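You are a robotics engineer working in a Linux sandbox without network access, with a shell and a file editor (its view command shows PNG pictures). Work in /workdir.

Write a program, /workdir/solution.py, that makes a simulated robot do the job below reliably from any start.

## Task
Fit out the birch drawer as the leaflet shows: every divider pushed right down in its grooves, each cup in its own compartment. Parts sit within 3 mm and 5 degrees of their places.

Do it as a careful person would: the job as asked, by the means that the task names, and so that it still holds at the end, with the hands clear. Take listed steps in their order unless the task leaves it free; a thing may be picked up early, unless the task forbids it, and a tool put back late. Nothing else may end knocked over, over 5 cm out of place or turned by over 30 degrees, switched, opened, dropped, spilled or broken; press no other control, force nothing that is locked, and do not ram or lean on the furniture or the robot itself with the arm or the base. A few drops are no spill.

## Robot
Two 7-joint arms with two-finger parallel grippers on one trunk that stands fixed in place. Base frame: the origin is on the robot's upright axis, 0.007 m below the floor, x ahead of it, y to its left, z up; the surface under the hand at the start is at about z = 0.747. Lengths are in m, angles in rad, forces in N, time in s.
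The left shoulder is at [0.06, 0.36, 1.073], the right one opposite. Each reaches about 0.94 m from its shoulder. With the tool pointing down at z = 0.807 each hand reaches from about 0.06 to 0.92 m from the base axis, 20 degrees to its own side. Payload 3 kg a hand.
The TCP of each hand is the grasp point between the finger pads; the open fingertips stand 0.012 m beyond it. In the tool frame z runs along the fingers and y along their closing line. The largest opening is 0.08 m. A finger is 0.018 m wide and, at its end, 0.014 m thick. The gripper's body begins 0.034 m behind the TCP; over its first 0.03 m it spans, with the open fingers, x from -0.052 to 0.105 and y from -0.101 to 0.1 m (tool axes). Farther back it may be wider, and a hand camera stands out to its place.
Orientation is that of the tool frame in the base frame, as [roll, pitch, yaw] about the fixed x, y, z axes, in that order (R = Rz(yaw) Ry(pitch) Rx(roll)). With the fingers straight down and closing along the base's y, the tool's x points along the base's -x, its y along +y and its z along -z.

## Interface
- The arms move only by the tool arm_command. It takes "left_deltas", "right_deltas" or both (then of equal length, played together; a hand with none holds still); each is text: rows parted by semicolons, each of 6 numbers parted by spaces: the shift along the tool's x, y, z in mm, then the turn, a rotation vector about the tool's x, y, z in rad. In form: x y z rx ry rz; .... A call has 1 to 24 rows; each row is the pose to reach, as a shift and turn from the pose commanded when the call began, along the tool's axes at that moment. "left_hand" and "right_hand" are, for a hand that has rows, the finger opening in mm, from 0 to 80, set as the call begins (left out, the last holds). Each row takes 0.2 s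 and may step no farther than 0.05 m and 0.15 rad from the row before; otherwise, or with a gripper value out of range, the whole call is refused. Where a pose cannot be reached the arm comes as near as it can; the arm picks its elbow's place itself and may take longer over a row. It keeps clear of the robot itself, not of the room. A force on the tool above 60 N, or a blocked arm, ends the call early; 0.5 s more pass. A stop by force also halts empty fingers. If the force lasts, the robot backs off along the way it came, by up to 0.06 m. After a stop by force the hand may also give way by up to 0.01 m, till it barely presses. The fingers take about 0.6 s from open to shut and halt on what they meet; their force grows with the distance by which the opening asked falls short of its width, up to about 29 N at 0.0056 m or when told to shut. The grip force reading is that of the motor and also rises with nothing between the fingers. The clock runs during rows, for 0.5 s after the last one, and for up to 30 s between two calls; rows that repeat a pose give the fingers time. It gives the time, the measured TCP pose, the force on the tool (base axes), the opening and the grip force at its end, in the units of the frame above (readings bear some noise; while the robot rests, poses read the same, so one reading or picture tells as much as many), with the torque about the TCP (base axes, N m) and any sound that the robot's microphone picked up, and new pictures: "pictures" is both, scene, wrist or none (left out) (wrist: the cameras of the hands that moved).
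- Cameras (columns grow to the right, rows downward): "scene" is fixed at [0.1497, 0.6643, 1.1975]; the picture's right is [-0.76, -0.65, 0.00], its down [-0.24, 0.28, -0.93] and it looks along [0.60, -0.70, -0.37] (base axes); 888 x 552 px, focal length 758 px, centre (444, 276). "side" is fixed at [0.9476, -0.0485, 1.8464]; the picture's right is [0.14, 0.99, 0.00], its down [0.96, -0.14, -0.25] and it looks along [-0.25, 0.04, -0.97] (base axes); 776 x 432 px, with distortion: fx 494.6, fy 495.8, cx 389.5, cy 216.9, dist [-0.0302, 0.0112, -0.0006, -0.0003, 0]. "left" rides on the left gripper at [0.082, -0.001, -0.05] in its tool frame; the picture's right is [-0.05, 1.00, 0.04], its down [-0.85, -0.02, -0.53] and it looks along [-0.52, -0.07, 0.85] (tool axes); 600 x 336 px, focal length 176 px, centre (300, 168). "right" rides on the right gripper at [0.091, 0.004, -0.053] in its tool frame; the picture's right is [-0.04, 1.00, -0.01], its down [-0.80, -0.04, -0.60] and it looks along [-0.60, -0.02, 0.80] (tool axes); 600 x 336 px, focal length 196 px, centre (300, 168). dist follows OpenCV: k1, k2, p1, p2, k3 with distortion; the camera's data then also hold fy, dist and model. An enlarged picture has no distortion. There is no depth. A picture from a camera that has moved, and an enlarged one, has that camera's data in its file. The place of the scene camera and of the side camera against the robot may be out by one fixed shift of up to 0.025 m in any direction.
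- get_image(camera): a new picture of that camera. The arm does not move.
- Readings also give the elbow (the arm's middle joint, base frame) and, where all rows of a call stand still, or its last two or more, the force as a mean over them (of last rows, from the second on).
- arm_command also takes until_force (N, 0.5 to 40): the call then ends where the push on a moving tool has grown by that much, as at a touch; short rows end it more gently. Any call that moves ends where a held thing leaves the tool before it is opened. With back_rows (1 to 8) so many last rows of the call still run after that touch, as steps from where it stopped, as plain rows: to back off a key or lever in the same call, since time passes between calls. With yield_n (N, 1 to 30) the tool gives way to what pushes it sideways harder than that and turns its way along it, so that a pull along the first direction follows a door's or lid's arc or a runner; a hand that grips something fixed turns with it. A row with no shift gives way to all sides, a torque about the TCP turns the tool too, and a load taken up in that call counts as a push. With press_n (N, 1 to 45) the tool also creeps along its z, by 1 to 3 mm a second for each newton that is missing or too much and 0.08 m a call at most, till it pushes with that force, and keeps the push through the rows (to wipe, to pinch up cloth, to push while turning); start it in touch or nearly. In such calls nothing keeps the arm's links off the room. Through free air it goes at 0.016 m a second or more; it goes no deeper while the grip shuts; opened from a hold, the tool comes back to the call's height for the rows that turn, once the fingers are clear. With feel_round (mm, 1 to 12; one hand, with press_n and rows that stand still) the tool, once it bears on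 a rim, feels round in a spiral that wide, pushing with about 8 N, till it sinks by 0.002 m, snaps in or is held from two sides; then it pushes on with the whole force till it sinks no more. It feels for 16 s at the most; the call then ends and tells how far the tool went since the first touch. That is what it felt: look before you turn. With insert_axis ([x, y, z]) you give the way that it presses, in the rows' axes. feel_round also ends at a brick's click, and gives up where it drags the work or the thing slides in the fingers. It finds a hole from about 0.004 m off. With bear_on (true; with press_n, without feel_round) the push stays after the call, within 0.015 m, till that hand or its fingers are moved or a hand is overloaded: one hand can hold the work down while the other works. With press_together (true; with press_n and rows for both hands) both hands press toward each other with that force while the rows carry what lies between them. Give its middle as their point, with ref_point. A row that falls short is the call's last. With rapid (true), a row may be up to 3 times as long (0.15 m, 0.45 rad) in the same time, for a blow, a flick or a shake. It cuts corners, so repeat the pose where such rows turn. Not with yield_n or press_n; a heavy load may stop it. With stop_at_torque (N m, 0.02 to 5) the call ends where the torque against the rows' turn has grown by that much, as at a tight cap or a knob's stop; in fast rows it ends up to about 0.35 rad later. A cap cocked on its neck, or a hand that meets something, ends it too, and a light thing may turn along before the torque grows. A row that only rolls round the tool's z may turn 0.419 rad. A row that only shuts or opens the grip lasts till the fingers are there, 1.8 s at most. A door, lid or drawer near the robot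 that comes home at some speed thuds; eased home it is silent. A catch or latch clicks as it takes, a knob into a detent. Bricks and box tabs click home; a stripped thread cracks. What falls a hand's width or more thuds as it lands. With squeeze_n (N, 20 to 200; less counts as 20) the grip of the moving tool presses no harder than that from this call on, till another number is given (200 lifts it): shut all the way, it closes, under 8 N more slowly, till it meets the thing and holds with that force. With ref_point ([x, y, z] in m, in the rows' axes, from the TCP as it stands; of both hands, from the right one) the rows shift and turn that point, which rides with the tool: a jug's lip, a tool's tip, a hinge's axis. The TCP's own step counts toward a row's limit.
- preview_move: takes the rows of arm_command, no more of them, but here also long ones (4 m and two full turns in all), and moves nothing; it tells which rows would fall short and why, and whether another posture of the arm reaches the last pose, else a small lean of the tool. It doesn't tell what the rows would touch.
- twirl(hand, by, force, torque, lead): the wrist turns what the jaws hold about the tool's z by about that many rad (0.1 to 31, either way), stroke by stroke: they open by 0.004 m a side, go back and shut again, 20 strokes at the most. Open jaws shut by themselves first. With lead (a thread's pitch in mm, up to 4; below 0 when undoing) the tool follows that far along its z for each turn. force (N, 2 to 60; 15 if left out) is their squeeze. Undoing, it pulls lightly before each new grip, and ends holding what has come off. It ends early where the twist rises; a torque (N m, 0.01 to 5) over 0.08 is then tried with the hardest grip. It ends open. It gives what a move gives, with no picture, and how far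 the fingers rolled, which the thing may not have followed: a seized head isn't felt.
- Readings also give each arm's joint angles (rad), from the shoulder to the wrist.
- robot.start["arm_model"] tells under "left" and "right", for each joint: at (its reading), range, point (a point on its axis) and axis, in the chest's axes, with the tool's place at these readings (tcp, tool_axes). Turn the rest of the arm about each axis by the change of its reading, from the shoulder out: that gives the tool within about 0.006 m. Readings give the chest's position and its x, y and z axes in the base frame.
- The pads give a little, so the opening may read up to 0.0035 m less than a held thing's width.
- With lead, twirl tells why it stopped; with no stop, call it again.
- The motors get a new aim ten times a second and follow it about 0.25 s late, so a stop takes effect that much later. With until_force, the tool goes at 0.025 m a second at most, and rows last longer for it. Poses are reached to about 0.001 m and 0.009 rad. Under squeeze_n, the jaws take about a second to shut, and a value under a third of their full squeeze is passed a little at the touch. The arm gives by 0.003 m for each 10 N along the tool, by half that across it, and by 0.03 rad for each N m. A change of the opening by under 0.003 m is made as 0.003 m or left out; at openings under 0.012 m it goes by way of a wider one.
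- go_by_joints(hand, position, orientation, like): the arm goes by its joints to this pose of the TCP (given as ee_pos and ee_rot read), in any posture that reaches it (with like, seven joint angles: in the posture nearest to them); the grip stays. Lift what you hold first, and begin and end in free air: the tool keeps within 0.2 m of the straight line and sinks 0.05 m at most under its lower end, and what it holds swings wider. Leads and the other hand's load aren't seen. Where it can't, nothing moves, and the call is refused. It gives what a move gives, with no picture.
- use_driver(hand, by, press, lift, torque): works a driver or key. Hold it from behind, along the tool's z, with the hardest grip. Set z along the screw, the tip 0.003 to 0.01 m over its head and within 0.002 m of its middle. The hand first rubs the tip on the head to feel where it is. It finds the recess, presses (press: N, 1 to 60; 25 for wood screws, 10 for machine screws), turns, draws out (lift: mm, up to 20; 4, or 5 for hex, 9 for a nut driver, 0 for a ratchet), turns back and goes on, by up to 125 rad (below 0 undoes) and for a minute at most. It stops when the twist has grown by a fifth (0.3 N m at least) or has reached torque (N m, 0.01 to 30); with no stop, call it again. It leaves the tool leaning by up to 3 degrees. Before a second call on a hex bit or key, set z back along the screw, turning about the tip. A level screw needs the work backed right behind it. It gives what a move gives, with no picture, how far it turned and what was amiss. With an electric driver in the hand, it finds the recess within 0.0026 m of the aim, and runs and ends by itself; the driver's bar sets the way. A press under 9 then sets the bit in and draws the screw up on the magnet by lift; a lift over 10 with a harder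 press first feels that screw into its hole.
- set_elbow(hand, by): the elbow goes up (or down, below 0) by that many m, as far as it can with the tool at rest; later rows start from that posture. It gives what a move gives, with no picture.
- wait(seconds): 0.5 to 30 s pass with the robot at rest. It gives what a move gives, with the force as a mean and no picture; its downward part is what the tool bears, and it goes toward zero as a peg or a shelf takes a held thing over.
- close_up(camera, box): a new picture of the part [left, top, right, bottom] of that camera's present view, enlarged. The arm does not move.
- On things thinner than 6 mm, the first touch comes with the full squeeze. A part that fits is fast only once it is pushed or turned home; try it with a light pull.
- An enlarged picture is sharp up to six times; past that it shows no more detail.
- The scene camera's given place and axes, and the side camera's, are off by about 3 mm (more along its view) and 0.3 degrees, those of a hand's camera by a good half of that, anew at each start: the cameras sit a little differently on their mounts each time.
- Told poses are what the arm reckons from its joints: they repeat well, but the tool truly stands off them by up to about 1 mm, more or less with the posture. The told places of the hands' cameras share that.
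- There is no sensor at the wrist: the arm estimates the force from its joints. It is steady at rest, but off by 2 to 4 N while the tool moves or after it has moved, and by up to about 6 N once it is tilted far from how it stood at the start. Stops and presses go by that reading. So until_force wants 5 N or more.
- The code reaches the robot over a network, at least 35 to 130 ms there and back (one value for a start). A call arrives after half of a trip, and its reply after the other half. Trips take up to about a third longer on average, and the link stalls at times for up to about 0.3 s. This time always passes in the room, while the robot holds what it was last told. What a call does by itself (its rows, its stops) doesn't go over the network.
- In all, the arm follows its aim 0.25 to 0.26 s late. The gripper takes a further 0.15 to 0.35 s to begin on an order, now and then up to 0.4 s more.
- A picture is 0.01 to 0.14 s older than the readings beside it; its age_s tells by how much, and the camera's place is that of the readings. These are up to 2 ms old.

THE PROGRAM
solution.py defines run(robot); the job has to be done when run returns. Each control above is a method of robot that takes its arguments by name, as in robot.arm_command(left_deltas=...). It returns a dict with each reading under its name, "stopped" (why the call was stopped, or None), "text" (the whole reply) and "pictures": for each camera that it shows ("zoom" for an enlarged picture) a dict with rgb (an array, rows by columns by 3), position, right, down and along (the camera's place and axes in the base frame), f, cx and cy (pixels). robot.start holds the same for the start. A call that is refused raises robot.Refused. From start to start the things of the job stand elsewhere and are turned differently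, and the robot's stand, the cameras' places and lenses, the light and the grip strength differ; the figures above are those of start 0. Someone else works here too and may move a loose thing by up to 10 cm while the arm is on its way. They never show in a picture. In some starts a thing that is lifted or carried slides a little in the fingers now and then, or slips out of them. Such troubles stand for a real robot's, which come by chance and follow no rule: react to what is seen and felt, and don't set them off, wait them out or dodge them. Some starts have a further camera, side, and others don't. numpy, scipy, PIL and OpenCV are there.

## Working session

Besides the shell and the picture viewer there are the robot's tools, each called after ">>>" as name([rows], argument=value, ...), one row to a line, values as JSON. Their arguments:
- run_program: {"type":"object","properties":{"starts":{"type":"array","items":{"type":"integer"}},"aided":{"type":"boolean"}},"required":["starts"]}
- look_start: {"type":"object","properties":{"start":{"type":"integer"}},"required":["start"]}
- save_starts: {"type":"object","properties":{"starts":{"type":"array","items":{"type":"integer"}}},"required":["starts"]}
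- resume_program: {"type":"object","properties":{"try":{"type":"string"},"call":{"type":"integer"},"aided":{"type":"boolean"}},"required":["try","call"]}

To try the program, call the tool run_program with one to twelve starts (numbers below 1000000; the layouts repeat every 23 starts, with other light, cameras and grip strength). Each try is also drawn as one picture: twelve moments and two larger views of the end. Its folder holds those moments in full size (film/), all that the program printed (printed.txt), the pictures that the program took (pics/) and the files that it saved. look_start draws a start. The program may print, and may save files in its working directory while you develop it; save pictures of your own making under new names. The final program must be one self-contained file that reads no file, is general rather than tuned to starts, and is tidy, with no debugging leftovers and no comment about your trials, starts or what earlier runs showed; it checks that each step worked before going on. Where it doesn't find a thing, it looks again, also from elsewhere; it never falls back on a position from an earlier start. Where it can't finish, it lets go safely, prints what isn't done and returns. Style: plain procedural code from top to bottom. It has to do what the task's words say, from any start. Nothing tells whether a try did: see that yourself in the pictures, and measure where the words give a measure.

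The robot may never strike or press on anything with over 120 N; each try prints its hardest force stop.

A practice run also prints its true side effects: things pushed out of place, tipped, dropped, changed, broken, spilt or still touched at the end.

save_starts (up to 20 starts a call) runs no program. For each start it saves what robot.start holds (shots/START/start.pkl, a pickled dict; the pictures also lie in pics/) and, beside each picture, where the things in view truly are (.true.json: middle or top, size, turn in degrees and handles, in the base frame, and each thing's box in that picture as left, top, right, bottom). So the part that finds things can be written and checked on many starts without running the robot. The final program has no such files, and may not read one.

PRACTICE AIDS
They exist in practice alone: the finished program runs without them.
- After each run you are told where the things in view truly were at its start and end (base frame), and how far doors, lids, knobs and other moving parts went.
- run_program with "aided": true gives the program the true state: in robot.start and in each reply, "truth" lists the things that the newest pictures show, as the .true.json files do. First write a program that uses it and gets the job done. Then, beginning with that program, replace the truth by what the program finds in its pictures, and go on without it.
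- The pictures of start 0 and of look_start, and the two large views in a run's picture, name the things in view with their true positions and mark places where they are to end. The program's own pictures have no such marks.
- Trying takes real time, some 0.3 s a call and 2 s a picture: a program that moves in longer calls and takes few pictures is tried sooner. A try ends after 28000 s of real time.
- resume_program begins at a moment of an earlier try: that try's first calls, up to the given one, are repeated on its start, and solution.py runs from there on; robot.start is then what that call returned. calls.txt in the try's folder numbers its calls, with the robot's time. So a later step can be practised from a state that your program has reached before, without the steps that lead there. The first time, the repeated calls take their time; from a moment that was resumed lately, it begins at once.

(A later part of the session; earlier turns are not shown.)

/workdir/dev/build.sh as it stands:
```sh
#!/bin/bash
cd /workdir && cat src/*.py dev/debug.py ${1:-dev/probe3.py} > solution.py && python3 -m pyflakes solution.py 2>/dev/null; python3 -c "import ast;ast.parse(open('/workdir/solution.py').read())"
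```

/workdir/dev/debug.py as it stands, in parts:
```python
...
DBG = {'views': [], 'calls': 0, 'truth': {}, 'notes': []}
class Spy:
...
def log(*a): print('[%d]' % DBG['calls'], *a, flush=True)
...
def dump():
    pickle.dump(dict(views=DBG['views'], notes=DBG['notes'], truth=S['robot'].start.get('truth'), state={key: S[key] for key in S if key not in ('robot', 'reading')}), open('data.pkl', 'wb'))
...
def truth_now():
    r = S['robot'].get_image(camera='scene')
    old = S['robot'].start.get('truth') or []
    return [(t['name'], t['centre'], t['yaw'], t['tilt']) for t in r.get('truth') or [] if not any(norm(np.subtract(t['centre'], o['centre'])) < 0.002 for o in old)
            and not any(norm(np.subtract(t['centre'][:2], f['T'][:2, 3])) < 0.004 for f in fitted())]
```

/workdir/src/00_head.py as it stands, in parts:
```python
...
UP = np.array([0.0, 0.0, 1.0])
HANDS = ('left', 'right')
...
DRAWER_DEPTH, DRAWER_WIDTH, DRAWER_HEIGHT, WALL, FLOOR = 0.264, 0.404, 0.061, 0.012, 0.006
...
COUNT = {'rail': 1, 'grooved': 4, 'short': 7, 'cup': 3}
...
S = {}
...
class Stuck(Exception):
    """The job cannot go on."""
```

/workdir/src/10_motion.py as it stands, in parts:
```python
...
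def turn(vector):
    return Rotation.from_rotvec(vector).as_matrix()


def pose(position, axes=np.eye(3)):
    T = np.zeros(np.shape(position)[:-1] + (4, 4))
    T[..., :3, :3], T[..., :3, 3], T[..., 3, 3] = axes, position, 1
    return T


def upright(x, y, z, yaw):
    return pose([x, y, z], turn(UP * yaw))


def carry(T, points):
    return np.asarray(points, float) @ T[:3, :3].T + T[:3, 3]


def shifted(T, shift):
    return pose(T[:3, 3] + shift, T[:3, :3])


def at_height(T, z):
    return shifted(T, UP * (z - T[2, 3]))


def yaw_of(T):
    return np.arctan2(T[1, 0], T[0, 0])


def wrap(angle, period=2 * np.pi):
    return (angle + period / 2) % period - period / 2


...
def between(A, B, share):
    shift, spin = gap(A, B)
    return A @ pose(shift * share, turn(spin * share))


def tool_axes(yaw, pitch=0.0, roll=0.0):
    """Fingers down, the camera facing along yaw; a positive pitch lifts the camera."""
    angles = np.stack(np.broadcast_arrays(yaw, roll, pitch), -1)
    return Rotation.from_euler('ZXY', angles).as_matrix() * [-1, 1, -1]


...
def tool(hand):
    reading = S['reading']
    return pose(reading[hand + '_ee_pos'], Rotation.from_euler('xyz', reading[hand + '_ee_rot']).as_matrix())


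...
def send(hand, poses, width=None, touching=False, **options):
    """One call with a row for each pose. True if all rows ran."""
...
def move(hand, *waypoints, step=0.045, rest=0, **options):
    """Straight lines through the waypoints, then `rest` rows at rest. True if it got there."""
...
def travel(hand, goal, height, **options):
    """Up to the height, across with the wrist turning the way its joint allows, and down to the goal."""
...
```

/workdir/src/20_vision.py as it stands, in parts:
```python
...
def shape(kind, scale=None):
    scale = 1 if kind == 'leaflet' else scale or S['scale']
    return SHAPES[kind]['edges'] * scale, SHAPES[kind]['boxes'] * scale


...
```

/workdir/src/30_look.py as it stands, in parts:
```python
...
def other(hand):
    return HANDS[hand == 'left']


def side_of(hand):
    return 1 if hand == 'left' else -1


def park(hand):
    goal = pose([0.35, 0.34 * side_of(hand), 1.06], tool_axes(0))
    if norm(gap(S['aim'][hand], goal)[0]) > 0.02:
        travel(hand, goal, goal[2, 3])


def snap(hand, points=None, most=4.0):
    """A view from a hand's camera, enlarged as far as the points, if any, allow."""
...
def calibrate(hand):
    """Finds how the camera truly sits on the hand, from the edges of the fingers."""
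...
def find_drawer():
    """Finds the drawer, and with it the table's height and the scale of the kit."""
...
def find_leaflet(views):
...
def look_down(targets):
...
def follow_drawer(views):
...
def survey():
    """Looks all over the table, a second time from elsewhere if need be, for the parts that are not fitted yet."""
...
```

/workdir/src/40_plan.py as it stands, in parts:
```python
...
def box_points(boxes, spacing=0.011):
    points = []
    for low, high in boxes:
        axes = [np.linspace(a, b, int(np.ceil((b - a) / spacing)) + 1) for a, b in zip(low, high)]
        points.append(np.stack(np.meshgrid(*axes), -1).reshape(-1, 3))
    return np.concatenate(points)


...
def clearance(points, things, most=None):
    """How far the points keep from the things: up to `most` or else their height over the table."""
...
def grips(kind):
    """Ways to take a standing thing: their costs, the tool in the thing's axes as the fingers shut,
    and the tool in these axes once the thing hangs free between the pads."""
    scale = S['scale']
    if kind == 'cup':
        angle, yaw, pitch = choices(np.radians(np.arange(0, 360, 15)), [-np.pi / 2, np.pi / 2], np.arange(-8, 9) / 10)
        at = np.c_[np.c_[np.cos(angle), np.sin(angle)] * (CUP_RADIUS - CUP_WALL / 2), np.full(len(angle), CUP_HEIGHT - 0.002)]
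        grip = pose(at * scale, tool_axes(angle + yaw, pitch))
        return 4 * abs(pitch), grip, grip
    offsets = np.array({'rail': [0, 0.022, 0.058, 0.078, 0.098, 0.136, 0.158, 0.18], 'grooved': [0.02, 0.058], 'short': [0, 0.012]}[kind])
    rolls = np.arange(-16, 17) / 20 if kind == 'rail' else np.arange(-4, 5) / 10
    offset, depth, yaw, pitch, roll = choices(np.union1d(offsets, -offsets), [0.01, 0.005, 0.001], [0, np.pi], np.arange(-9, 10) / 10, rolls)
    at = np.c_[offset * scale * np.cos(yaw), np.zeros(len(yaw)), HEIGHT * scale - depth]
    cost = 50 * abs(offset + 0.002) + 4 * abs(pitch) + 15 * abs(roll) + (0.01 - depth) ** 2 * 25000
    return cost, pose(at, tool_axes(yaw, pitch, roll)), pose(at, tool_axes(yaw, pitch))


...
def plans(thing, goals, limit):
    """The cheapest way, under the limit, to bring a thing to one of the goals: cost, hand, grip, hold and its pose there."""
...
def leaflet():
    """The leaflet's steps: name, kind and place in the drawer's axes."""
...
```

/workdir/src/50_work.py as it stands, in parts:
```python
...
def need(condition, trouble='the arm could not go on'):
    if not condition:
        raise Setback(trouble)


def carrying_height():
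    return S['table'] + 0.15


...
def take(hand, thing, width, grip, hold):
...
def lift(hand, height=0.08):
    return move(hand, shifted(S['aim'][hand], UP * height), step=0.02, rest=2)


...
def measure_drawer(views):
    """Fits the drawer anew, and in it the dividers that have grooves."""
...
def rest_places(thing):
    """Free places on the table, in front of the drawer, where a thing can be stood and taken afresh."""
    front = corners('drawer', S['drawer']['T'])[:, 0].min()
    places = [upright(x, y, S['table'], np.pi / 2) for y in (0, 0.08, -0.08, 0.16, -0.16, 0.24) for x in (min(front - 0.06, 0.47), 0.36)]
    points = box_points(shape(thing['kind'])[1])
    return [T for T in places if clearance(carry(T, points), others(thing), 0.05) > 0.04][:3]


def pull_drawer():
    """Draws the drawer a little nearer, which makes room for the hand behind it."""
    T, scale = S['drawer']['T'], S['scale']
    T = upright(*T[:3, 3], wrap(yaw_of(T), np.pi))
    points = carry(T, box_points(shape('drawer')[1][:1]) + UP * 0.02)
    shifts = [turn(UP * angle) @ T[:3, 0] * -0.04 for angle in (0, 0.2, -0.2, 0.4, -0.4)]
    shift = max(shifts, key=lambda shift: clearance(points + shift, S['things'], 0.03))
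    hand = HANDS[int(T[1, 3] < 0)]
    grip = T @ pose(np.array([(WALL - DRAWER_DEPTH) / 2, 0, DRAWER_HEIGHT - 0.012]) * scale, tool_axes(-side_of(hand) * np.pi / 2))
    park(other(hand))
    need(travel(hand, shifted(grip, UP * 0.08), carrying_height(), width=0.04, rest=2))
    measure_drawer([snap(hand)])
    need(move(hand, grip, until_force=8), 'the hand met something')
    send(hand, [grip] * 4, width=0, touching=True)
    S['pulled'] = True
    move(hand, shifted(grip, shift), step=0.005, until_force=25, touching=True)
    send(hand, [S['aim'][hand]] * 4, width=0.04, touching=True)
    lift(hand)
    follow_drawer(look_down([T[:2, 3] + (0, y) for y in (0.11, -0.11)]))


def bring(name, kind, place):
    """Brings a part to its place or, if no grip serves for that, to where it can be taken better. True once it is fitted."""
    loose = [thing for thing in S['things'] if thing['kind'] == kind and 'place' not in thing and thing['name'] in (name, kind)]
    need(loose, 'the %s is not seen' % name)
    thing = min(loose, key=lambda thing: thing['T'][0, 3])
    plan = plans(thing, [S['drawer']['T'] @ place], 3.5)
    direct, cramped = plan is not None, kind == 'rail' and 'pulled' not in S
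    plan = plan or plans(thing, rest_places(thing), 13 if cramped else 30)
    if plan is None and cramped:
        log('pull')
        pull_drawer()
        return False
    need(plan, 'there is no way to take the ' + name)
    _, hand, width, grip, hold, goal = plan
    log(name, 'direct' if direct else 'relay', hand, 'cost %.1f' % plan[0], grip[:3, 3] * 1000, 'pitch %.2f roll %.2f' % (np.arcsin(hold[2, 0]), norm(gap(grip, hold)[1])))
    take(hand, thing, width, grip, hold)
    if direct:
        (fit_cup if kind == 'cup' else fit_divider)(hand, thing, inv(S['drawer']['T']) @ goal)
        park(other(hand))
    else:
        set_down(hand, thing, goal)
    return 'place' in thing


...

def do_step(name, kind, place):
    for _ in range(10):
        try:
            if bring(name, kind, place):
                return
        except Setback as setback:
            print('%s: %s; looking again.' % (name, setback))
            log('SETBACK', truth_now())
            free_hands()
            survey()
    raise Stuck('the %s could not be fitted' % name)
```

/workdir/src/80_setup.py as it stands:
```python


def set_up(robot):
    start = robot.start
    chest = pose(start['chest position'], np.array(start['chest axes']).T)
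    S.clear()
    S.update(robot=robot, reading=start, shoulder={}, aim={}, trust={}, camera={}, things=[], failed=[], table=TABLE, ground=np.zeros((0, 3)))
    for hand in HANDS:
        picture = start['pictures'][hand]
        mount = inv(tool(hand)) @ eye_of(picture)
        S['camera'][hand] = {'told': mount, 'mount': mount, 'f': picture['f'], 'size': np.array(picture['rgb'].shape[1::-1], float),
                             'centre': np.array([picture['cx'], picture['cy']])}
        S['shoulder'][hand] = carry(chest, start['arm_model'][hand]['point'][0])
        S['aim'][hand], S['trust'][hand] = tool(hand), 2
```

View /workdir/dev/b1.png

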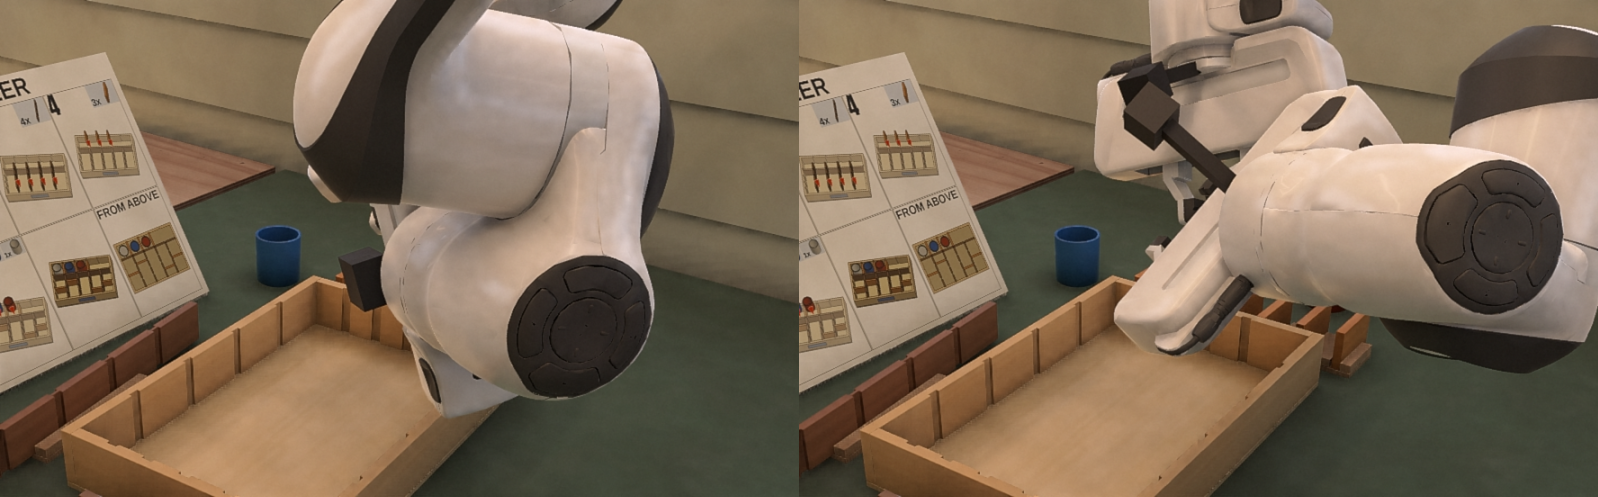

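```bash
cd /workdir && python3 - <<'E'
p='src/50_work.py'; s=open(p).read()
a=s.index('def pull_drawer('); b=s.index('def bring(')
s=s[:a]+'''def slide_drawer(shift):
    """Takes the drawer by its near wall and slides it over the table."""
    def grip():
        T = upright(*S['drawer']['T'][:3, 3], wrap(yaw_of(S['drawer']['T']), np.pi))
        return T @ pose(np.array([(WALL - DRAWER_DEPTH) / 2, 0, DRAWER_HEIGHT - 0.012]) * S['scale'], tool_axes(-side_of(hand) * np.pi / 2))

    hand = HANDS[int(S['drawer']['T'][1, 3] < 0)]
    park(other(hand))
    need(travel(hand, shifted(grip(), UP * 0.08), carrying_height(), width=0.04, rest=2))
    measure_drawer([snap(hand)])
    need(move(hand, shifted(grip(), UP * 0.04), grip(), until_force=8), 'the hand met something')
    send(hand, [grip()] * 4, width=0, touching=True)
    move(hand, shifted(grip(), shift), step=0.005, until_force=25, touching=True)
    S['slid'] = S['slid'] + (tool(hand) - grip())[:3, 3] * [1, 1, 0]
    send(hand, [S['aim'][hand]] * 4, width=0.04, touching=True)
    lift(hand)
    follow_drawer(look_down([S['drawer']['T'][:2, 3] + shift[:2] + (0, y) for y in (0.11, -0.11)]))


def pull_drawer():
    """Draws the drawer nearer, which makes room for the hand behind it."""
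    T = S['drawer']['T']
    points = carry(T, box_points(shape('drawer')[1][:1]) + UP * 0.02)
    shifts = [turn(UP * (wrap(yaw_of(T), np.pi) + angle)) @ [-0.08, 0, 0] for angle in (0, 0.1, -0.1, 0.2, -0.2, 0.4, -0.4)]
    slide_drawer(max(shifts, key=lambda shift: clearance(np.r_[points + shift / 2, points + shift], S['things'], 0.03)))


'''+s[b:]
s=s.replace("kind == 'rail' and 'pulled' not in S","kind == 'rail' and norm(S['slid']) < 0.02").replace("13 if cramped","14 if cramped")
s=s.replace('''def do_step(name, kind, place):
    for _ in range(10):
        try:
            if bring(name, kind, place):
                return
''','''def do_step(name, kind, place):
    done = False
    for _ in range(12):
        try:
            done = done or bring(name, kind, place)
            if done and norm(S['slid']) > 0.02:
                slide_drawer(-S['slid'])
            elif done:
                return
''')
open(p,'w').write(s)
p='src/80_setup.py'; s=open(p).read()
s=s.replace("failed=[], ","failed=[], slid=np.zeros(3),\n             ")
open(p,'w').write(s)
p='src/40_plan.py'; s=open(p).read()
s=s.replace("15 * abs(roll) + ","15 * abs(roll) + 30 * np.maximum(abs(roll) - 0.4, 0) + ")
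open(p,'w').write(s)
E
cat > dev/probe5.py <<'E'

def run(robot):
    set_up(Spy(robot))
    rng = np.random.default_rng(int(robot.start['pictures']['left']['rgb'].sum()))
    global free_hands
    def free_hands(): raise Stuck('setback')
    try:
        for h in HANDS: calibrate(h)
        wide = find_drawer()
        find_leaflet([wide] + survey())
        k = rng.choice([0, 1, 2, 3, 6, 9]); log('K', k)
        steps = leaflet()
        for step in steps[:k]:
            do_step(*step)
        for kind in COUNT:
            step = [s for s in steps[k:] if s[1] == kind]
            if not step: continue
            name, kind, place = step[0]
            thing = min([t for t in S['things'] if t['kind'] == kind and 'place' not in t], key=lambda t: t['T'][0, 3])
            plan = plans(thing, [S['drawer']['T'] @ place], 3.5) or plans(thing, rest_places(thing), 16)
            if not plan: continue
            _, hand, width, grip, hold, goal = plan
            take(hand, thing, width, grip, hold)
            A = at_height(S['aim'][hand], carrying_height()); B = at_height(goal @ hold, carrying_height())
            f = max(0, rng.uniform(-0.15, 1)); log('DROP', kind, f)
            travel(hand, between(A, B, f), carrying_height())
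            send(hand, [S['aim'][hand]] * 8, width=0.03)
            S['things'] = [t for t in S['things'] if t is not thing]
    except (Stuck, Setback) as e:
        log('STUCK', e)
    finally:
        for h in HANDS: send(h, [S['aim'][h]], width=0.08); park(h)
        log('NOW', truth_now())
        DBG['notes'].append(len(DBG['views']))
        first = [(-0.17, 0.11), (0.02, 0.11), (0.2, 0.11), (0.2, 0.36), (0.02, 0.36), (-0.15, 0.33)]
        second = [(-0.26, 0.04), (-0.06, 0.02), (0.14, 0.02), (0.12, 0.24), (0.1, 0.42), (-0.07, 0.42), (-0.07, 0.24), (-0.26, 0.24)]
        for spots in (first, second):
            middle = S['drawer']['T'][:2, 3]
            look_down([middle + (x, side * y) for side in (1, -1) for x, y in spots] + [middle + (spots[1][0], 0.54)])
        dump()
        print(' ' * 2500)
E
dev/build.sh dev/probe5.py
```

```text
(no output)
```

>>> run_program(starts=[69,70,71,72,73,74,75,76,77,78,79,80], aided=true)

```text
start 69: the program ran to its end; ended at 411 s after 213 calls; force stops 0; side effects: none; picture: runs/018_start69/film.png
truly, at the start (base frame, m): birch drawer middle [0.682, 0.014, 0.775], turned -88.0 degrees; long drawer rail middle [0.849, 0.003, 0.773], turned 94.0 degrees; grooved divider middle [0.729, 0.385, 0.773], turned -169.0 degrees; grooved divider middle [0.737, 0.344, 0.773], turned -169.0 degrees; grooved divider middle [0.745, 0.303, 0.773], turned -169.0 degrees; grooved divider middle [0.753, 0.262, 0.773], turned -169.0 degrees; short divider middle [0.554, -0.254, 0.773], turned -101.0 degrees; short divider middle [0.592, -0.261, 0.773], turned -101.0 degrees; short divider middle [0.63, -0.269, 0.773], turned -101.0 degrees; short divider middle [0.668, -0.276, 0.773], turned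 -101.0 degrees; short divider middle [0.707, -0.284, 0.773], turned -101.0 degrees; short divider middle [0.745, -0.291, 0.773], turned -101.0 degrees; short divider middle [0.783, -0.298, 0.773], turned -101.0 degrees; white organizer cup middle [0.654, -0.386, 0.776], turned -106.0 degrees; blue organizer cup middle [0.944, -0.441, 0.776], turned -52.0 degrees; red organizer cup middle [0.798, -0.437, 0.776], turned -105.0 degrees
truly, at the end (base frame, m): birch drawer middle [0.682, 0.013, 0.775], turned -88.0 degrees; long drawer rail middle [0.726, 0.014, 0.773], turned 92.0 degrees; grooved divider middle [0.644, 0.12, 0.773], turned -178.0 degrees; grooved divider middle [0.646, 0.048, 0.773], turned -178.0 degrees; grooved divider middle [0.738, 0.278, 0.783], turned -170.0 degrees; grooved divider middle [0.753, 0.262, 0.773], turned -169.0 degrees; short divider middle [0.575, -0.214, 0.762], turned -104.0 degrees; short divider middle [0.596, -0.262, 0.773], turned -101.0 degrees; short divider middle [0.63, -0.269, 0.773], turned -101.0 degrees; short divider middle [0.669, -0.276, 0.773], turned -101.0 degrees; short divider middle [0.707, -0.284, 0.773], turned -101.0 degrees; short divider middle [0.745, -0.291, 0.773], turned -101.0 degrees; short divider middle [0.783, -0.298, 0.773], turned -101.0 degrees; white organizer cup middle [0.642, -0.031, 0.779], turned -88.0 degrees; blue organizer cup middle [0.944, -0.441, 0.776], turned -52.0 degrees; red organizer cup middle [0.798, -0.437, 0.776], turned -105.0 degrees

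start 70: the program ran to its end; ended at 587 s after 289 calls; force stops 0; side effects: none; picture: runs/018_start70/film.png
truly, at the start (base frame, m): birch drawer middle [0.692, -0.081, 0.772], turned -101.0 degrees; long drawer rail middle [0.9, -0.135, 0.77], turned 90.0 degrees; grooved divider middle [0.757, 0.333, 0.77], turned 165.0 degrees; grooved divider middle [0.745, 0.286, 0.77], turned 165.0 degrees; grooved divider middle [0.732, 0.239, 0.77], turned 165.0 degrees; grooved divider middle [0.719, 0.193, 0.77], turned 165.0 degrees; short divider middle [0.538, -0.353, 0.77], turned -100.0 degrees; short divider middle [0.585, -0.344, 0.77], turned -101.0 degrees; short divider middle [0.63, -0.353, 0.77], turned -101.0 degrees; short divider middle [0.674, -0.362, 0.77], turned -101.0 degrees; short divider middle [0.718, -0.371, 0.77], turned -101.0 degrees; short divider middle [0.759, -0.392, 0.77], turned -101.0 degrees; short divider middle [0.807, -0.388, 0.77], turned -101.0 degrees; white organizer cup middle [0.885, -0.509, 0.773], turned -124.0 degrees; blue organizer cup middle [0.756, -0.498, 0.773], turned -47.0 degrees; red organizer cup middle [0.639, -0.481, 0.773], turned -141.0 degrees
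truly, at the end (base frame, m): birch drawer middle [0.692, -0.082, 0.772], turned -100.0 degrees; long drawer rail middle [0.743, -0.09, 0.77], turned 80.0 degrees; grooved divider middle [0.63, -0.198, 0.77], turned 170.0 degrees; grooved divider middle [0.645, -0.115, 0.77], turned 170.0 degrees; grooved divider middle [0.66, -0.032, 0.77], turned 170.0 degrees; grooved divider middle [0.675, 0.05, 0.77], turned 170.0 degrees; short divider middle [0.807, 0.026, 0.77], turned 169.0 degrees; short divider middle [0.608, -0.357, 0.78], turned 169.0 degrees; short divider middle [0.634, -0.354, 0.77], turned -101.0 degrees; short divider middle [0.674, -0.362, 0.77], turned -101.0 degrees; short divider middle [0.718, -0.371, 0.77], turned -101.0 degrees; short divider middle [0.759, -0.392, 0.77], turned -101.0 degrees; short divider middle [0.807, -0.388, 0.77], turned -101.0 degrees; white organizer cup middle [0.885, -0.509, 0.773], turned -124.0 degrees; blue organizer cup middle [0.756, -0.498, 0.773], turned -47.0 degrees; red organizer cup middle [0.627, -0.237, 0.776], turned -103.0 degrees

start 71: the program ran to its end; ended at 247 s after 134 calls; force stops 0; side effects: none; picture: runs/018_start71/film.png
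truly, at the start (base frame, m): birch drawer middle [0.63, -0.035, 0.775], turned -91.0 degrees; long drawer rail middle [0.873, 0.006, 0.773], turned 88.0 degrees; grooved divider middle [0.705, 0.36, 0.773], turned 155.0 degrees; grooved divider middle [0.686, 0.319, 0.773], turned 155.0 degrees; grooved divider middle [0.668, 0.278, 0.773], turned -25.0 degrees; grooved divider middle [0.649, 0.237, 0.773], turned -25.0 degrees; short divider middle [0.551, -0.33, 0.773], turned -94.0 degrees; short divider middle [0.593, -0.333, 0.773], turned -94.0 degrees; short divider middle [0.634, -0.34, 0.773], turned -94.0 degrees; short divider middle [0.677, -0.338, 0.773], turned -94.0 degrees; short divider middle [0.719, -0.34, 0.773], turned -94.0 degrees; short divider middle [0.761, -0.337, 0.773], turned -94.0 degrees; short divider middle [0.803, -0.346, 0.773], turned -94.0 degrees; white organizer cup middle [0.648, -0.429, 0.775], turned -104.0 degrees; blue organizer cup middle [0.731, -0.498, 0.775], turned 107.0 degrees; red organizer cup middle [0.862, -0.449, 0.775], turned -101.0 degrees
truly, at the end (base frame, m): birch drawer middle [0.63, -0.035, 0.775], turned -91.0 degrees; long drawer rail middle [0.669, 0.0, 0.785], turned 89.0 degrees; grooved divider middle [0.705, 0.36, 0.773], turned 155.0 degrees; grooved divider middle [0.687, 0.319, 0.773], turned 155.0 degrees; grooved divider middle [0.668, 0.278, 0.773], turned -25.0 degrees; grooved divider middle [0.576, -0.003, 0.755], turned -67.0 degrees; short divider middle [0.557, -0.134, 0.755], turned 33.0 degrees; short divider middle [0.593, -0.333, 0.773], turned -94.0 degrees; short divider middle [0.635, -0.341, 0.773], turned -94.0 degrees; short divider middle [0.677, -0.34, 0.773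], turned -94.0 degrees; short divider middle [0.719, -0.34, 0.773], turned -94.0 degrees; short divider middle [0.761, -0.337, 0.773], turned -94.0 degrees; short divider middle [0.803, -0.346, 0.773], turned -94.0 degrees; white organizer cup middle [0.618, -0.27, 0.772], turned -99.0 degrees; blue organizer cup middle [0.731, -0.498, 0.775], turned 107.0 degrees; red organizer cup middle [0.862, -0.449, 0.775], turned -101.0 degrees

start 72: the program ran to its end; ended at 265 s after 136 calls; force stops 0; side effects: none; picture: runs/018_start72/film.png
truly, at the start (base frame, m): birch drawer middle [0.667, -0.055, 0.765], turned 89.0 degrees; long drawer rail middle [0.86, 0.047, 0.763], turned 93.0 degrees; grooved divider middle [0.653, 0.315, 0.763], turned 178.0 degrees; grooved divider middle [0.652, 0.272, 0.763], turned 178.0 degrees; grooved divider middle [0.65, 0.228, 0.763], turned 178.0 degrees; grooved divider middle [0.649, 0.185, 0.763], turned 178.0 degrees; short divider middle [0.531, -0.316, 0.763], turned -92.0 degrees; short divider middle [0.573, -0.31, 0.763], turned -92.0 degrees; short divider middle [0.614, -0.303, 0.763], turned -92.0 degrees; short divider middle [0.654, -0.313, 0.763], turned -92.0 degrees; short divider middle [0.694, -0.315, 0.763], turned -92.0 degrees; short divider middle [0.735, -0.322, 0.763], turned -91.0 degrees; short divider middle [0.775, -0.318, 0.763], turned -92.0 degrees; white organizer cup middle [0.765, -0.447, 0.766], turned -123.0 degrees; blue organizer cup middle [0.891, -0.329, 0.766], turned 24.0 degrees; red organizer cup middle [0.604, -0.437, 0.766], turned -91.0 degrees
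truly, at the end (base frame, m): birch drawer middle [0.667, -0.055, 0.765], turned 89.0 degrees; long drawer rail middle [0.495, 0.011, 0.741], turned 89.0 degrees; grooved divider middle [0.653, 0.315, 0.763], turned 178.0 degrees; grooved divider middle [0.652, 0.272, 0.763], turned 178.0 degrees; grooved divider middle [0.65, 0.228, 0.763], turned 178.0 degrees; grooved divider middle [0.687, -0.029, 0.763], turned -180.0 degrees; short divider middle [0.531, -0.316, 0.763], turned -92.0 degrees; short divider middle [0.573, -0.31, 0.763], turned -92.0 degrees; short divider middle [0.614, -0.303, 0.763], turned -92.0 degrees; short divider middle [0.654, -0.313, 0.763], turned -92.0 degrees; short divider middle [0.694, -0.315, 0.763], turned -92.0 degrees; short divider middle [0.735, -0.322, 0.763], turned -91.0 degrees; short divider middle [0.775, -0.318, 0.763], turned -92.0 degrees; white organizer cup middle [0.765, -0.447, 0.766], turned -123.0 degrees; blue organizer cup middle [0.891, -0.329, 0.766], turned 24.0 degrees; red organizer cup middle [0.587, -0.307, 0.815], turned -83.0 degrees

start 73: the program ran to its end; ended at 408 s after 210 calls; force stops 0; side effects: none; picture: runs/018_start73/film.png
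truly, at the start (base frame, m): birch drawer middle [0.668, -0.221, 0.768], turned -94.0 degrees; long drawer rail middle [0.856, -0.26, 0.766], turned 81.0 degrees; grooved divider middle [0.848, 0.181, 0.766], turned 154.0 degrees; grooved divider middle [0.829, 0.14, 0.766], turned 154.0 degrees; grooved divider middle [0.816, 0.097, 0.766], turned 155.0 degrees; grooved divider middle [0.79, 0.059, 0.766], turned 154.0 degrees; short divider middle [0.536, -0.476, 0.766], turned -104.0 degrees; short divider middle [0.578, -0.479, 0.766], turned -102.0 degrees; short divider middle [0.617, -0.496, 0.766], turned -104.0 degrees; short divider middle [0.658, -0.507, 0.766], turned -104.0 degrees; short divider middle [0.699, -0.517, 0.766], turned -104.0 degrees; short divider middle [0.739, -0.528, 0.766], turned -104.0 degrees; short divider middle [0.779, -0.541, 0.766], turned -106.0 degrees; white organizer cup middle [0.842, -0.599, 0.769], turned -78.0 degrees; blue organizer cup middle [0.646, -0.656, 0.769], turned -162.0 degrees; red organizer cup middle [0.516, -0.569, 0.769], turned -23.0 degrees
truly, at the end (base frame, m): birch drawer middle [0.681, -0.228, 0.768], turned -94.0 degrees; long drawer rail middle [0.728, -0.233, 0.766], turned 86.0 degrees; grooved divider middle [0.848, 0.181, 0.766], turned 154.0 degrees; grooved divider middle [0.639, -0.265, 0.773], turned 175.0 degrees; grooved divider middle [0.646, -0.187, 0.766], turned 175.0 degrees; grooved divider middle [0.651, -0.109, 0.766], turned 175.0 degrees; short divider middle [0.536, -0.476, 0.766], turned -104.0 degrees; short divider middle [0.578, -0.479, 0.766], turned -102.0 degrees; short divider middle [0.617, -0.496, 0.766], turned -104.0 degrees; short divider middle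 [0.658, -0.507, 0.766], turned -104.0 degrees; short divider middle [0.699, -0.517, 0.766], turned -104.0 degrees; short divider middle [0.739, -0.528, 0.766], turned -104.0 degrees; short divider middle [0.779, -0.541, 0.766], turned -106.0 degrees; white organizer cup middle [0.842, -0.599, 0.769], turned -78.0 degrees; blue organizer cup middle [0.646, -0.656, 0.769], turned -162.0 degrees; red organizer cup middle [0.516, -0.569, 0.769], turned -23.0 degrees

start 74: the program ran to its end; ended at 231 s after 125 calls; force stops 0; side effects: none; picture: runs/018_start74/film.png
truly, at the start (base frame, m): birch drawer middle [0.7, -0.107, 0.773], turned -95.0 degrees; long drawer rail middle [0.871, -0.131, 0.771], turned 88.0 degrees; grooved divider middle [0.792, 0.325, 0.771], turned 156.0 degrees; grooved divider middle [0.782, 0.284, 0.771], turned 156.0 degrees; grooved divider middle [0.764, 0.246, 0.771], turned 156.0 degrees; grooved divider middle [0.747, 0.207, 0.771], turned 156.0 degrees; short divider middle [0.578, -0.351, 0.771], turned -95.0 degrees; short divider middle [0.617, -0.355, 0.771], turned -95.0 degrees; short divider middle [0.657, -0.368, 0.771], turned -95.0 degrees; short divider middle [0.696, -0.362, 0.771], turned -95.0 degrees; short divider middle [0.735, -0.365, 0.771], turned -95.0 degrees; short divider middle [0.774, -0.369, 0.771], turned -95.0 degrees; short divider middle [0.813, -0.373, 0.771], turned -95.0 degrees; white organizer cup middle [0.568, -0.466, 0.773], turned -83.0 degrees; blue organizer cup middle [0.85, -0.571, 0.773], turned -155.0 degrees; red organizer cup middle [0.741, -0.49, 0.773], turned -115.0 degrees
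truly, at the end (base frame, m): birch drawer middle [0.7, -0.107, 0.773], turned -95.0 degrees; long drawer rail middle [0.393, -0.001, 0.749], turned 92.0 degrees; grooved divider middle [0.792, 0.325, 0.771], turned 156.0 degrees; grooved divider middle [0.782, 0.284, 0.771], turned 156.0 degrees; grooved divider middle [0.764, 0.246, 0.771], turned 156.0 degrees; grooved divider middle [0.747, 0.207, 0.771], turned 156.0 degrees; short divider middle [0.578, -0.351, 0.771], turned -95.0 degrees; short divider middle [0.617, -0.355, 0.771], turned -95.0 degrees; short divider middle [0.657, -0.368, 0.771], turned -95.0 degrees; short divider middle [0.696, -0.362, 0.771], turned -95.0 degrees; short divider middle [0.735, -0.365, 0.771], turned -95.0 degrees; short divider middle [0.774, -0.369, 0.771], turned -95.0 degrees; short divider middle [0.813, -0.373, 0.771], turned -95.0 degrees; white organizer cup middle [0.568, -0.466, 0.773], turned -83.0 degrees; blue organizer cup middle [0.85, -0.571, 0.773], turned -155.0 degrees; red organizer cup middle [0.741, -0.49, 0.773], turned -115.0 degrees

start 75: the program ran to its end; ended at 573 s after 299 calls; force stops 0; side effects: none; picture: runs/018_start75/film.png
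truly, at the start (base frame, m): birch drawer middle [0.617, 0.023, 0.775], turned -87.0 degrees; long drawer rail middle [0.84, -0.038, 0.773], turned 100.0 degrees; grooved divider middle [0.718, 0.416, 0.773], turned 138.0 degrees; grooved divider middle [0.698, 0.373, 0.773], turned 139.0 degrees; grooved divider middle [0.657, 0.349, 0.773], turned 138.0 degrees; grooved divider middle [0.627, 0.315, 0.773], turned 138.0 degrees; short divider middle [0.532, -0.289, 0.773], turned -93.0 degrees; short divider middle [0.574, -0.291, 0.773], turned -93.0 degrees; short divider middle [0.616, -0.293, 0.773], turned -93.0 degrees; short divider middle [0.658, -0.295, 0.773], turned -93.0 degrees; short divider middle [0.7, -0.297, 0.773], turned -93.0 degrees; short divider middle [0.743, -0.299, 0.773], turned -93.0 degrees; short divider middle [0.785, -0.301, 0.773], turned -93.0 degrees; white organizer cup middle [0.752, -0.402, 0.775], turned -91.0 degrees; blue organizer cup middle [0.622, -0.419, 0.775], turned 13.0 degrees; red organizer cup middle [0.912, -0.404, 0.775], turned -82.0 degrees
truly, at the end (base frame, m): birch drawer middle [0.619, 0.023, 0.775], turned -87.0 degrees; long drawer rail middle [0.666, 0.024, 0.773], turned 93.0 degrees; grooved divider middle [0.587, -0.098, 0.776], turned -177.0 degrees; grooved divider middle [0.582, -0.02, 0.773], turned -177.0 degrees; grooved divider middle [0.579, 0.059, 0.776], turned -177.0 degrees; grooved divider middle [0.574, 0.137, 0.773], turned -177.0 degrees; short divider middle [0.698, 0.145, 0.773], turned 4.0 degrees; short divider middle [0.576, -0.127, 0.755], turned 1.0 degrees; short divider middle [0.613, -0.293, 0.773], turned -93.0 degrees; short divider middle [0.655, -0.295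, 0.773], turned -93.0 degrees; short divider middle [0.698, -0.297, 0.773], turned -93.0 degrees; short divider middle [0.74, -0.299, 0.773], turned -93.0 degrees; short divider middle [0.782, -0.301, 0.773], turned -93.0 degrees; white organizer cup middle [0.752, -0.402, 0.775], turned -91.0 degrees; blue organizer cup middle [0.708, -0.066, 0.807], turned 74.0 degrees; red organizer cup middle [0.912, -0.404, 0.775], turned -82.0 degrees

start 76: the program ran to its end; ended at 392 s after 202 calls; force stops 0; side effects: none; picture: runs/018_start76/film.png
truly, at the start (base frame, m): birch drawer middle [0.644, 0.011, 0.779], turned 100.0 degrees; long drawer rail middle [0.88, -0.02, 0.777], turned 84.0 degrees; grooved divider middle [0.738, 0.433, 0.777], turned 164.0 degrees; grooved divider middle [0.726, 0.392, 0.777], turned 164.0 degrees; grooved divider middle [0.714, 0.35, 0.777], turned 164.0 degrees; grooved divider middle [0.703, 0.308, 0.777], turned 164.0 degrees; short divider middle [0.606, -0.283, 0.777], turned -91.0 degrees; short divider middle [0.646, -0.284, 0.777], turned -91.0 degrees; short divider middle [0.686, -0.284, 0.777], turned -91.0 degrees; short divider middle [0.727, -0.285, 0.777], turned -91.0 degrees; short divider middle [0.767, -0.292, 0.777], turned -93.0 degrees; short divider middle [0.807, -0.286, 0.777], turned -91.0 degrees; short divider middle [0.848, -0.287, 0.777], turned -91.0 degrees; white organizer cup middle [0.783, -0.445, 0.779], turned -82.0 degrees; blue organizer cup middle [0.509, -0.278, 0.779], turned 130.0 degrees; red organizer cup middle [0.92, -0.358, 0.779], turned -57.0 degrees
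truly, at the end (base frame, m): birch drawer middle [0.652, 0.006, 0.779], turned 101.0 degrees; long drawer rail middle [0.608, -0.002, 0.777], turned 101.0 degrees; grooved divider middle [0.738, 0.433, 0.777], turned 164.0 degrees; grooved divider middle [0.682, 0.156, 0.79], turned -179.0 degrees; grooved divider middle [0.696, -0.023, 0.777], turned -169.0 degrees; grooved divider middle [0.71, -0.097, 0.777], turned -169.0 degrees; short divider middle [0.6, -0.151, 0.76], turned -80.0 degrees; short divider middle [0.646, -0.284, 0.777], turned -91.0 degrees; short divider middle [0.686, -0.284, 0.777], turned -91.0 degrees; short divider middle [0.727, -0.285, 0.777], turned -91.0 degrees; short divider middle [0.767, -0.292, 0.777], turned -93.0 degrees; short divider middle [0.807, -0.286, 0.777], turned -91.0 degrees; short divider middle [0.848, -0.287, 0.777], turned -91.0 degrees; white organizer cup middle [0.783, -0.445, 0.779], turned -82.0 degrees; blue organizer cup middle [0.487, -0.17, 0.779], turned 132.0 degrees; red organizer cup middle [0.92, -0.358, 0.779], turned -57.0 degrees

start 77: the program ran to its end; ended at 362 s after 184 calls; force stops 0; side effects: none; picture: runs/018_start77/film.png
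truly, at the start (base frame, m): birch drawer middle [0.666, -0.002, 0.774], turned -98.0 degrees; long drawer rail middle [0.887, -0.006, 0.772], turned 79.0 degrees; grooved divider middle [0.833, 0.423, 0.772], turned 163.0 degrees; grooved divider middle [0.818, 0.377, 0.772], turned 163.0 degrees; grooved divider middle [0.804, 0.331, 0.772], turned 163.0 degrees; grooved divider middle [0.79, 0.286, 0.772], turned 163.0 degrees; short divider middle [0.568, -0.271, 0.772], turned -99.0 degrees; short divider middle [0.612, -0.277, 0.772], turned -99.0 degrees; short divider middle [0.657, -0.284, 0.772], turned -99.0 degrees; short divider middle [0.699, -0.298, 0.772], turned -99.0 degrees; short divider middle [0.745, -0.297, 0.772], turned -99.0 degrees; short divider middle [0.788, -0.314, 0.772], turned -97.0 degrees; short divider middle [0.834, -0.314, 0.772], turned -97.0 degrees; white organizer cup middle [0.942, -0.386, 0.774], turned -118.0 degrees; blue organizer cup middle [0.732, -0.391, 0.774], turned -128.0 degrees; red organizer cup middle [0.567, -0.411, 0.774], turned 6.0 degrees
truly, at the end (base frame, m): birch drawer middle [0.667, -0.001, 0.774], turned -98.0 degrees; long drawer rail middle [0.717, -0.007, 0.772], turned 82.0 degrees; grooved divider middle [0.833, 0.423, 0.772], turned 163.0 degrees; grooved divider middle [0.819, 0.377, 0.772], turned 163.0 degrees; grooved divider middle [0.803, 0.332, 0.772], turned 163.0 degrees; grooved divider middle [0.645, 0.129, 0.772], turned 172.0 degrees; short divider middle [0.72, 0.005, 0.82], turned -33.0 degrees; short divider middle [0.613, -0.277, 0.772], turned -98.0 degrees; short divider middle [0.657, -0.284, 0.772], turned -98.0 degrees; short divider middle [0.7, -0.297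, 0.772], turned -98.0 degrees; short divider middle [0.745, -0.297, 0.772], turned -98.0 degrees; short divider middle [0.789, -0.314, 0.772], turned -98.0 degrees; short divider middle [0.834, -0.314, 0.772], turned -97.0 degrees; white organizer cup middle [0.942, -0.386, 0.774], turned -118.0 degrees; blue organizer cup middle [0.732, -0.391, 0.774], turned -128.0 degrees; red organizer cup middle [0.44, -0.161, 0.772], turned 54.0 degrees

start 78: the program ran to its end; ended at 203 s after 114 calls; force stops 0; side effects: none; picture: runs/018_start78/film.png
truly, at the start (base frame, m): birch drawer middle [0.666, -0.055, 0.777], turned -90.0 degrees; long drawer rail middle [0.878, -0.012, 0.775], turned 94.0 degrees; grooved divider middle [0.679, 0.34, 0.775], turned 142.0 degrees; grooved divider middle [0.65, 0.303, 0.775], turned 142.0 degrees; grooved divider middle [0.621, 0.267, 0.775], turned 142.0 degrees; grooved divider middle [0.592, 0.23, 0.775], turned 142.0 degrees; short divider middle [0.58, -0.34, 0.775], turned -90.0 degrees; short divider middle [0.624, -0.34, 0.775], turned -90.0 degrees; short divider middle [0.668, -0.339, 0.775], turned -90.0 degrees; short divider middle [0.711, -0.339, 0.775], turned -90.0 degrees; short divider middle [0.756, -0.347, 0.775], turned -90.0 degrees; short divider middle [0.798, -0.338, 0.775], turned -90.0 degrees; short divider middle [0.842, -0.338, 0.775], turned -90.0 degrees; white organizer cup middle [0.745, -0.435, 0.778], turned -93.0 degrees; blue organizer cup middle [0.637, -0.476, 0.778], turned -40.0 degrees; red organizer cup middle [0.955, -0.438, 0.778], turned -64.0 degrees
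truly, at the end (base frame, m): birch drawer middle [0.666, -0.055, 0.777], turned -90.0 degrees; long drawer rail middle [0.84, -0.002, 0.759], turned 93.0 degrees; grooved divider middle [0.679, 0.34, 0.775], turned 142.0 degrees; grooved divider middle [0.65, 0.303, 0.775], turned 142.0 degrees; grooved divider middle [0.621, 0.267, 0.775], turned 142.0 degrees; grooved divider middle [0.592, 0.23, 0.775], turned 142.0 degrees; short divider middle [0.58, -0.34, 0.775], turned -90.0 degrees; short divider middle [0.624, -0.34, 0.775], turned -90.0 degrees; short divider middle [0.668, -0.339, 0.775], turned -90.0 degrees; short divider middle [0.711, -0.339, 0.775], turned -90.0 degrees; short divider middle [0.756, -0.347, 0.775], turned -90.0 degrees; short divider middle [0.798, -0.338, 0.775], turned -90.0 degrees; short divider middle [0.842, -0.338, 0.775], turned -90.0 degrees; white organizer cup middle [0.745, -0.435, 0.778], turned -93.0 degrees; blue organizer cup middle [0.637, -0.476, 0.778], turned -40.0 degrees; red organizer cup middle [0.955, -0.438, 0.778], turned -64.0 degrees

start 79: the program ran to its end; ended at 282 s after 149 calls; force stops 0; side effects: none; picture: runs/018_start79/film.png
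truly, at the start (base frame, m): birch drawer middle [0.646, -0.02, 0.763], turned -95.0 degrees; long drawer rail middle [0.874, 0.018, 0.761], turned 95.0 degrees; grooved divider middle [0.713, 0.383, 0.761], turned 179.0 degrees; grooved divider middle [0.712, 0.338, 0.761], turned 179.0 degrees; grooved divider middle [0.711, 0.292, 0.761], turned 179.0 degrees; grooved divider middle [0.71, 0.247, 0.761], turned 179.0 degrees; short divider middle [0.44, -0.302, 0.761], turned -94.0 degrees; short divider middle [0.482, -0.305, 0.761], turned -94.0 degrees; short divider middle [0.524, -0.3, 0.761], turned -93.0 degrees; short divider middle [0.566, -0.31, 0.761], turned -94.0 degrees; short divider middle [0.608, -0.319, 0.761], turned -92.0 degrees; short divider middle [0.651, -0.316, 0.761], turned -94.0 degrees; short divider middle [0.693, -0.318, 0.761], turned -94.0 degrees; white organizer cup middle [0.785, -0.329, 0.764], turned -82.0 degrees; blue organizer cup middle [0.788, -0.404, 0.764], turned -5.0 degrees; red organizer cup middle [0.679, -0.471, 0.764], turned -61.0 degrees
truly, at the end (base frame, m): birch drawer middle [0.647, -0.019, 0.763], turned -95.0 degrees; long drawer rail middle [0.694, -0.023, 0.761], turned 85.0 degrees; grooved divider middle [0.713, 0.383, 0.761], turned 179.0 degrees; grooved divider middle [0.712, 0.338, 0.761], turned 179.0 degrees; grooved divider middle [0.711, 0.292, 0.761], turned 179.0 degrees; grooved divider middle [0.68, 0.196, 0.755], turned 177.0 degrees; short divider middle [0.44, -0.302, 0.761], turned -94.0 degrees; short divider middle [0.482, -0.305, 0.761], turned -94.0 degrees; short divider middle [0.524, -0.3, 0.761], turned -93.0 degrees; short divider middle [0.566, -0.31, 0.761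], turned -94.0 degrees; short divider middle [0.608, -0.319, 0.761], turned -92.0 degrees; short divider middle [0.651, -0.316, 0.761], turned -94.0 degrees; short divider middle [0.693, -0.318, 0.761], turned -94.0 degrees; white organizer cup middle [0.785, -0.329, 0.764], turned -82.0 degrees; blue organizer cup middle [0.788, -0.404, 0.764], turned -5.0 degrees; red organizer cup middle [0.679, -0.471, 0.764], turned -61.0 degrees

start 80: the program ran to its end; ended at 231 s after 127 calls; force stops 0; side effects: none; picture: runs/018_start80/film.png
truly, at the start (base frame, m): birch drawer middle [0.706, 0.026, 0.779], turned -96.0 degrees; long drawer rail middle [0.913, 0.08, 0.777], turned 77.0 degrees; grooved divider middle [0.693, 0.471, 0.777], turned 173.0 degrees; grooved divider middle [0.687, 0.424, 0.777], turned 173.0 degrees; grooved divider middle [0.681, 0.376, 0.777], turned 173.0 degrees; grooved divider middle [0.675, 0.329, 0.777], turned 173.0 degrees; short divider middle [0.579, -0.249, 0.777], turned -95.0 degrees; short divider middle [0.622, -0.256, 0.777], turned -94.0 degrees; short divider middle [0.668, -0.257, 0.777], turned -95.0 degrees; short divider middle [0.712, -0.261, 0.777], turned -95.0 degrees; short divider middle [0.757, -0.265, 0.777], turned -95.0 degrees; short divider middle [0.801, -0.28, 0.777], turned -96.0 degrees; short divider middle [0.846, -0.273, 0.777], turned -95.0 degrees; white organizer cup middle [0.868, -0.378, 0.78], turned -92.0 degrees; blue organizer cup middle [0.712, -0.382, 0.78], turned -167.0 degrees; red organizer cup middle [0.632, -0.348, 0.78], turned -102.0 degrees
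truly, at the end (base frame, m): birch drawer middle [0.706, 0.026, 0.779], turned -96.0 degrees; long drawer rail middle [0.913, 0.08, 0.777], turned 77.0 degrees; grooved divider middle [0.693, 0.471, 0.777], turned 173.0 degrees; grooved divider middle [0.687, 0.424, 0.777], turned 173.0 degrees; grooved divider middle [0.681, 0.376, 0.777], turned 173.0 degrees; grooved divider middle [0.674, 0.297, 0.771], turned 172.0 degrees; short divider middle [0.659, 0.169, 0.758], turned 162.0 degrees; short divider middle [0.623, -0.256, 0.777], turned -95.0 degrees; short divider middle [0.668, -0.257, 0.777], turned -95.0 degrees; short divider middle [0.713, -0.261, 0.777], turned -95.0 degrees; short divider middle [0.757, -0.265, 0.777], turned -95.0 degrees; short divider middle [0.801, -0.28, 0.777], turned -96.0 degrees; short divider middle [0.846, -0.273, 0.777], turned -95.0 degrees; white organizer cup middle [0.868, -0.378, 0.78], turned -92.0 degrees; blue organizer cup middle [0.712, -0.382, 0.78], turned -167.0 degrees; red organizer cup middle [-0.572, 1.109, 0.037], turned 159.0 degrees
```

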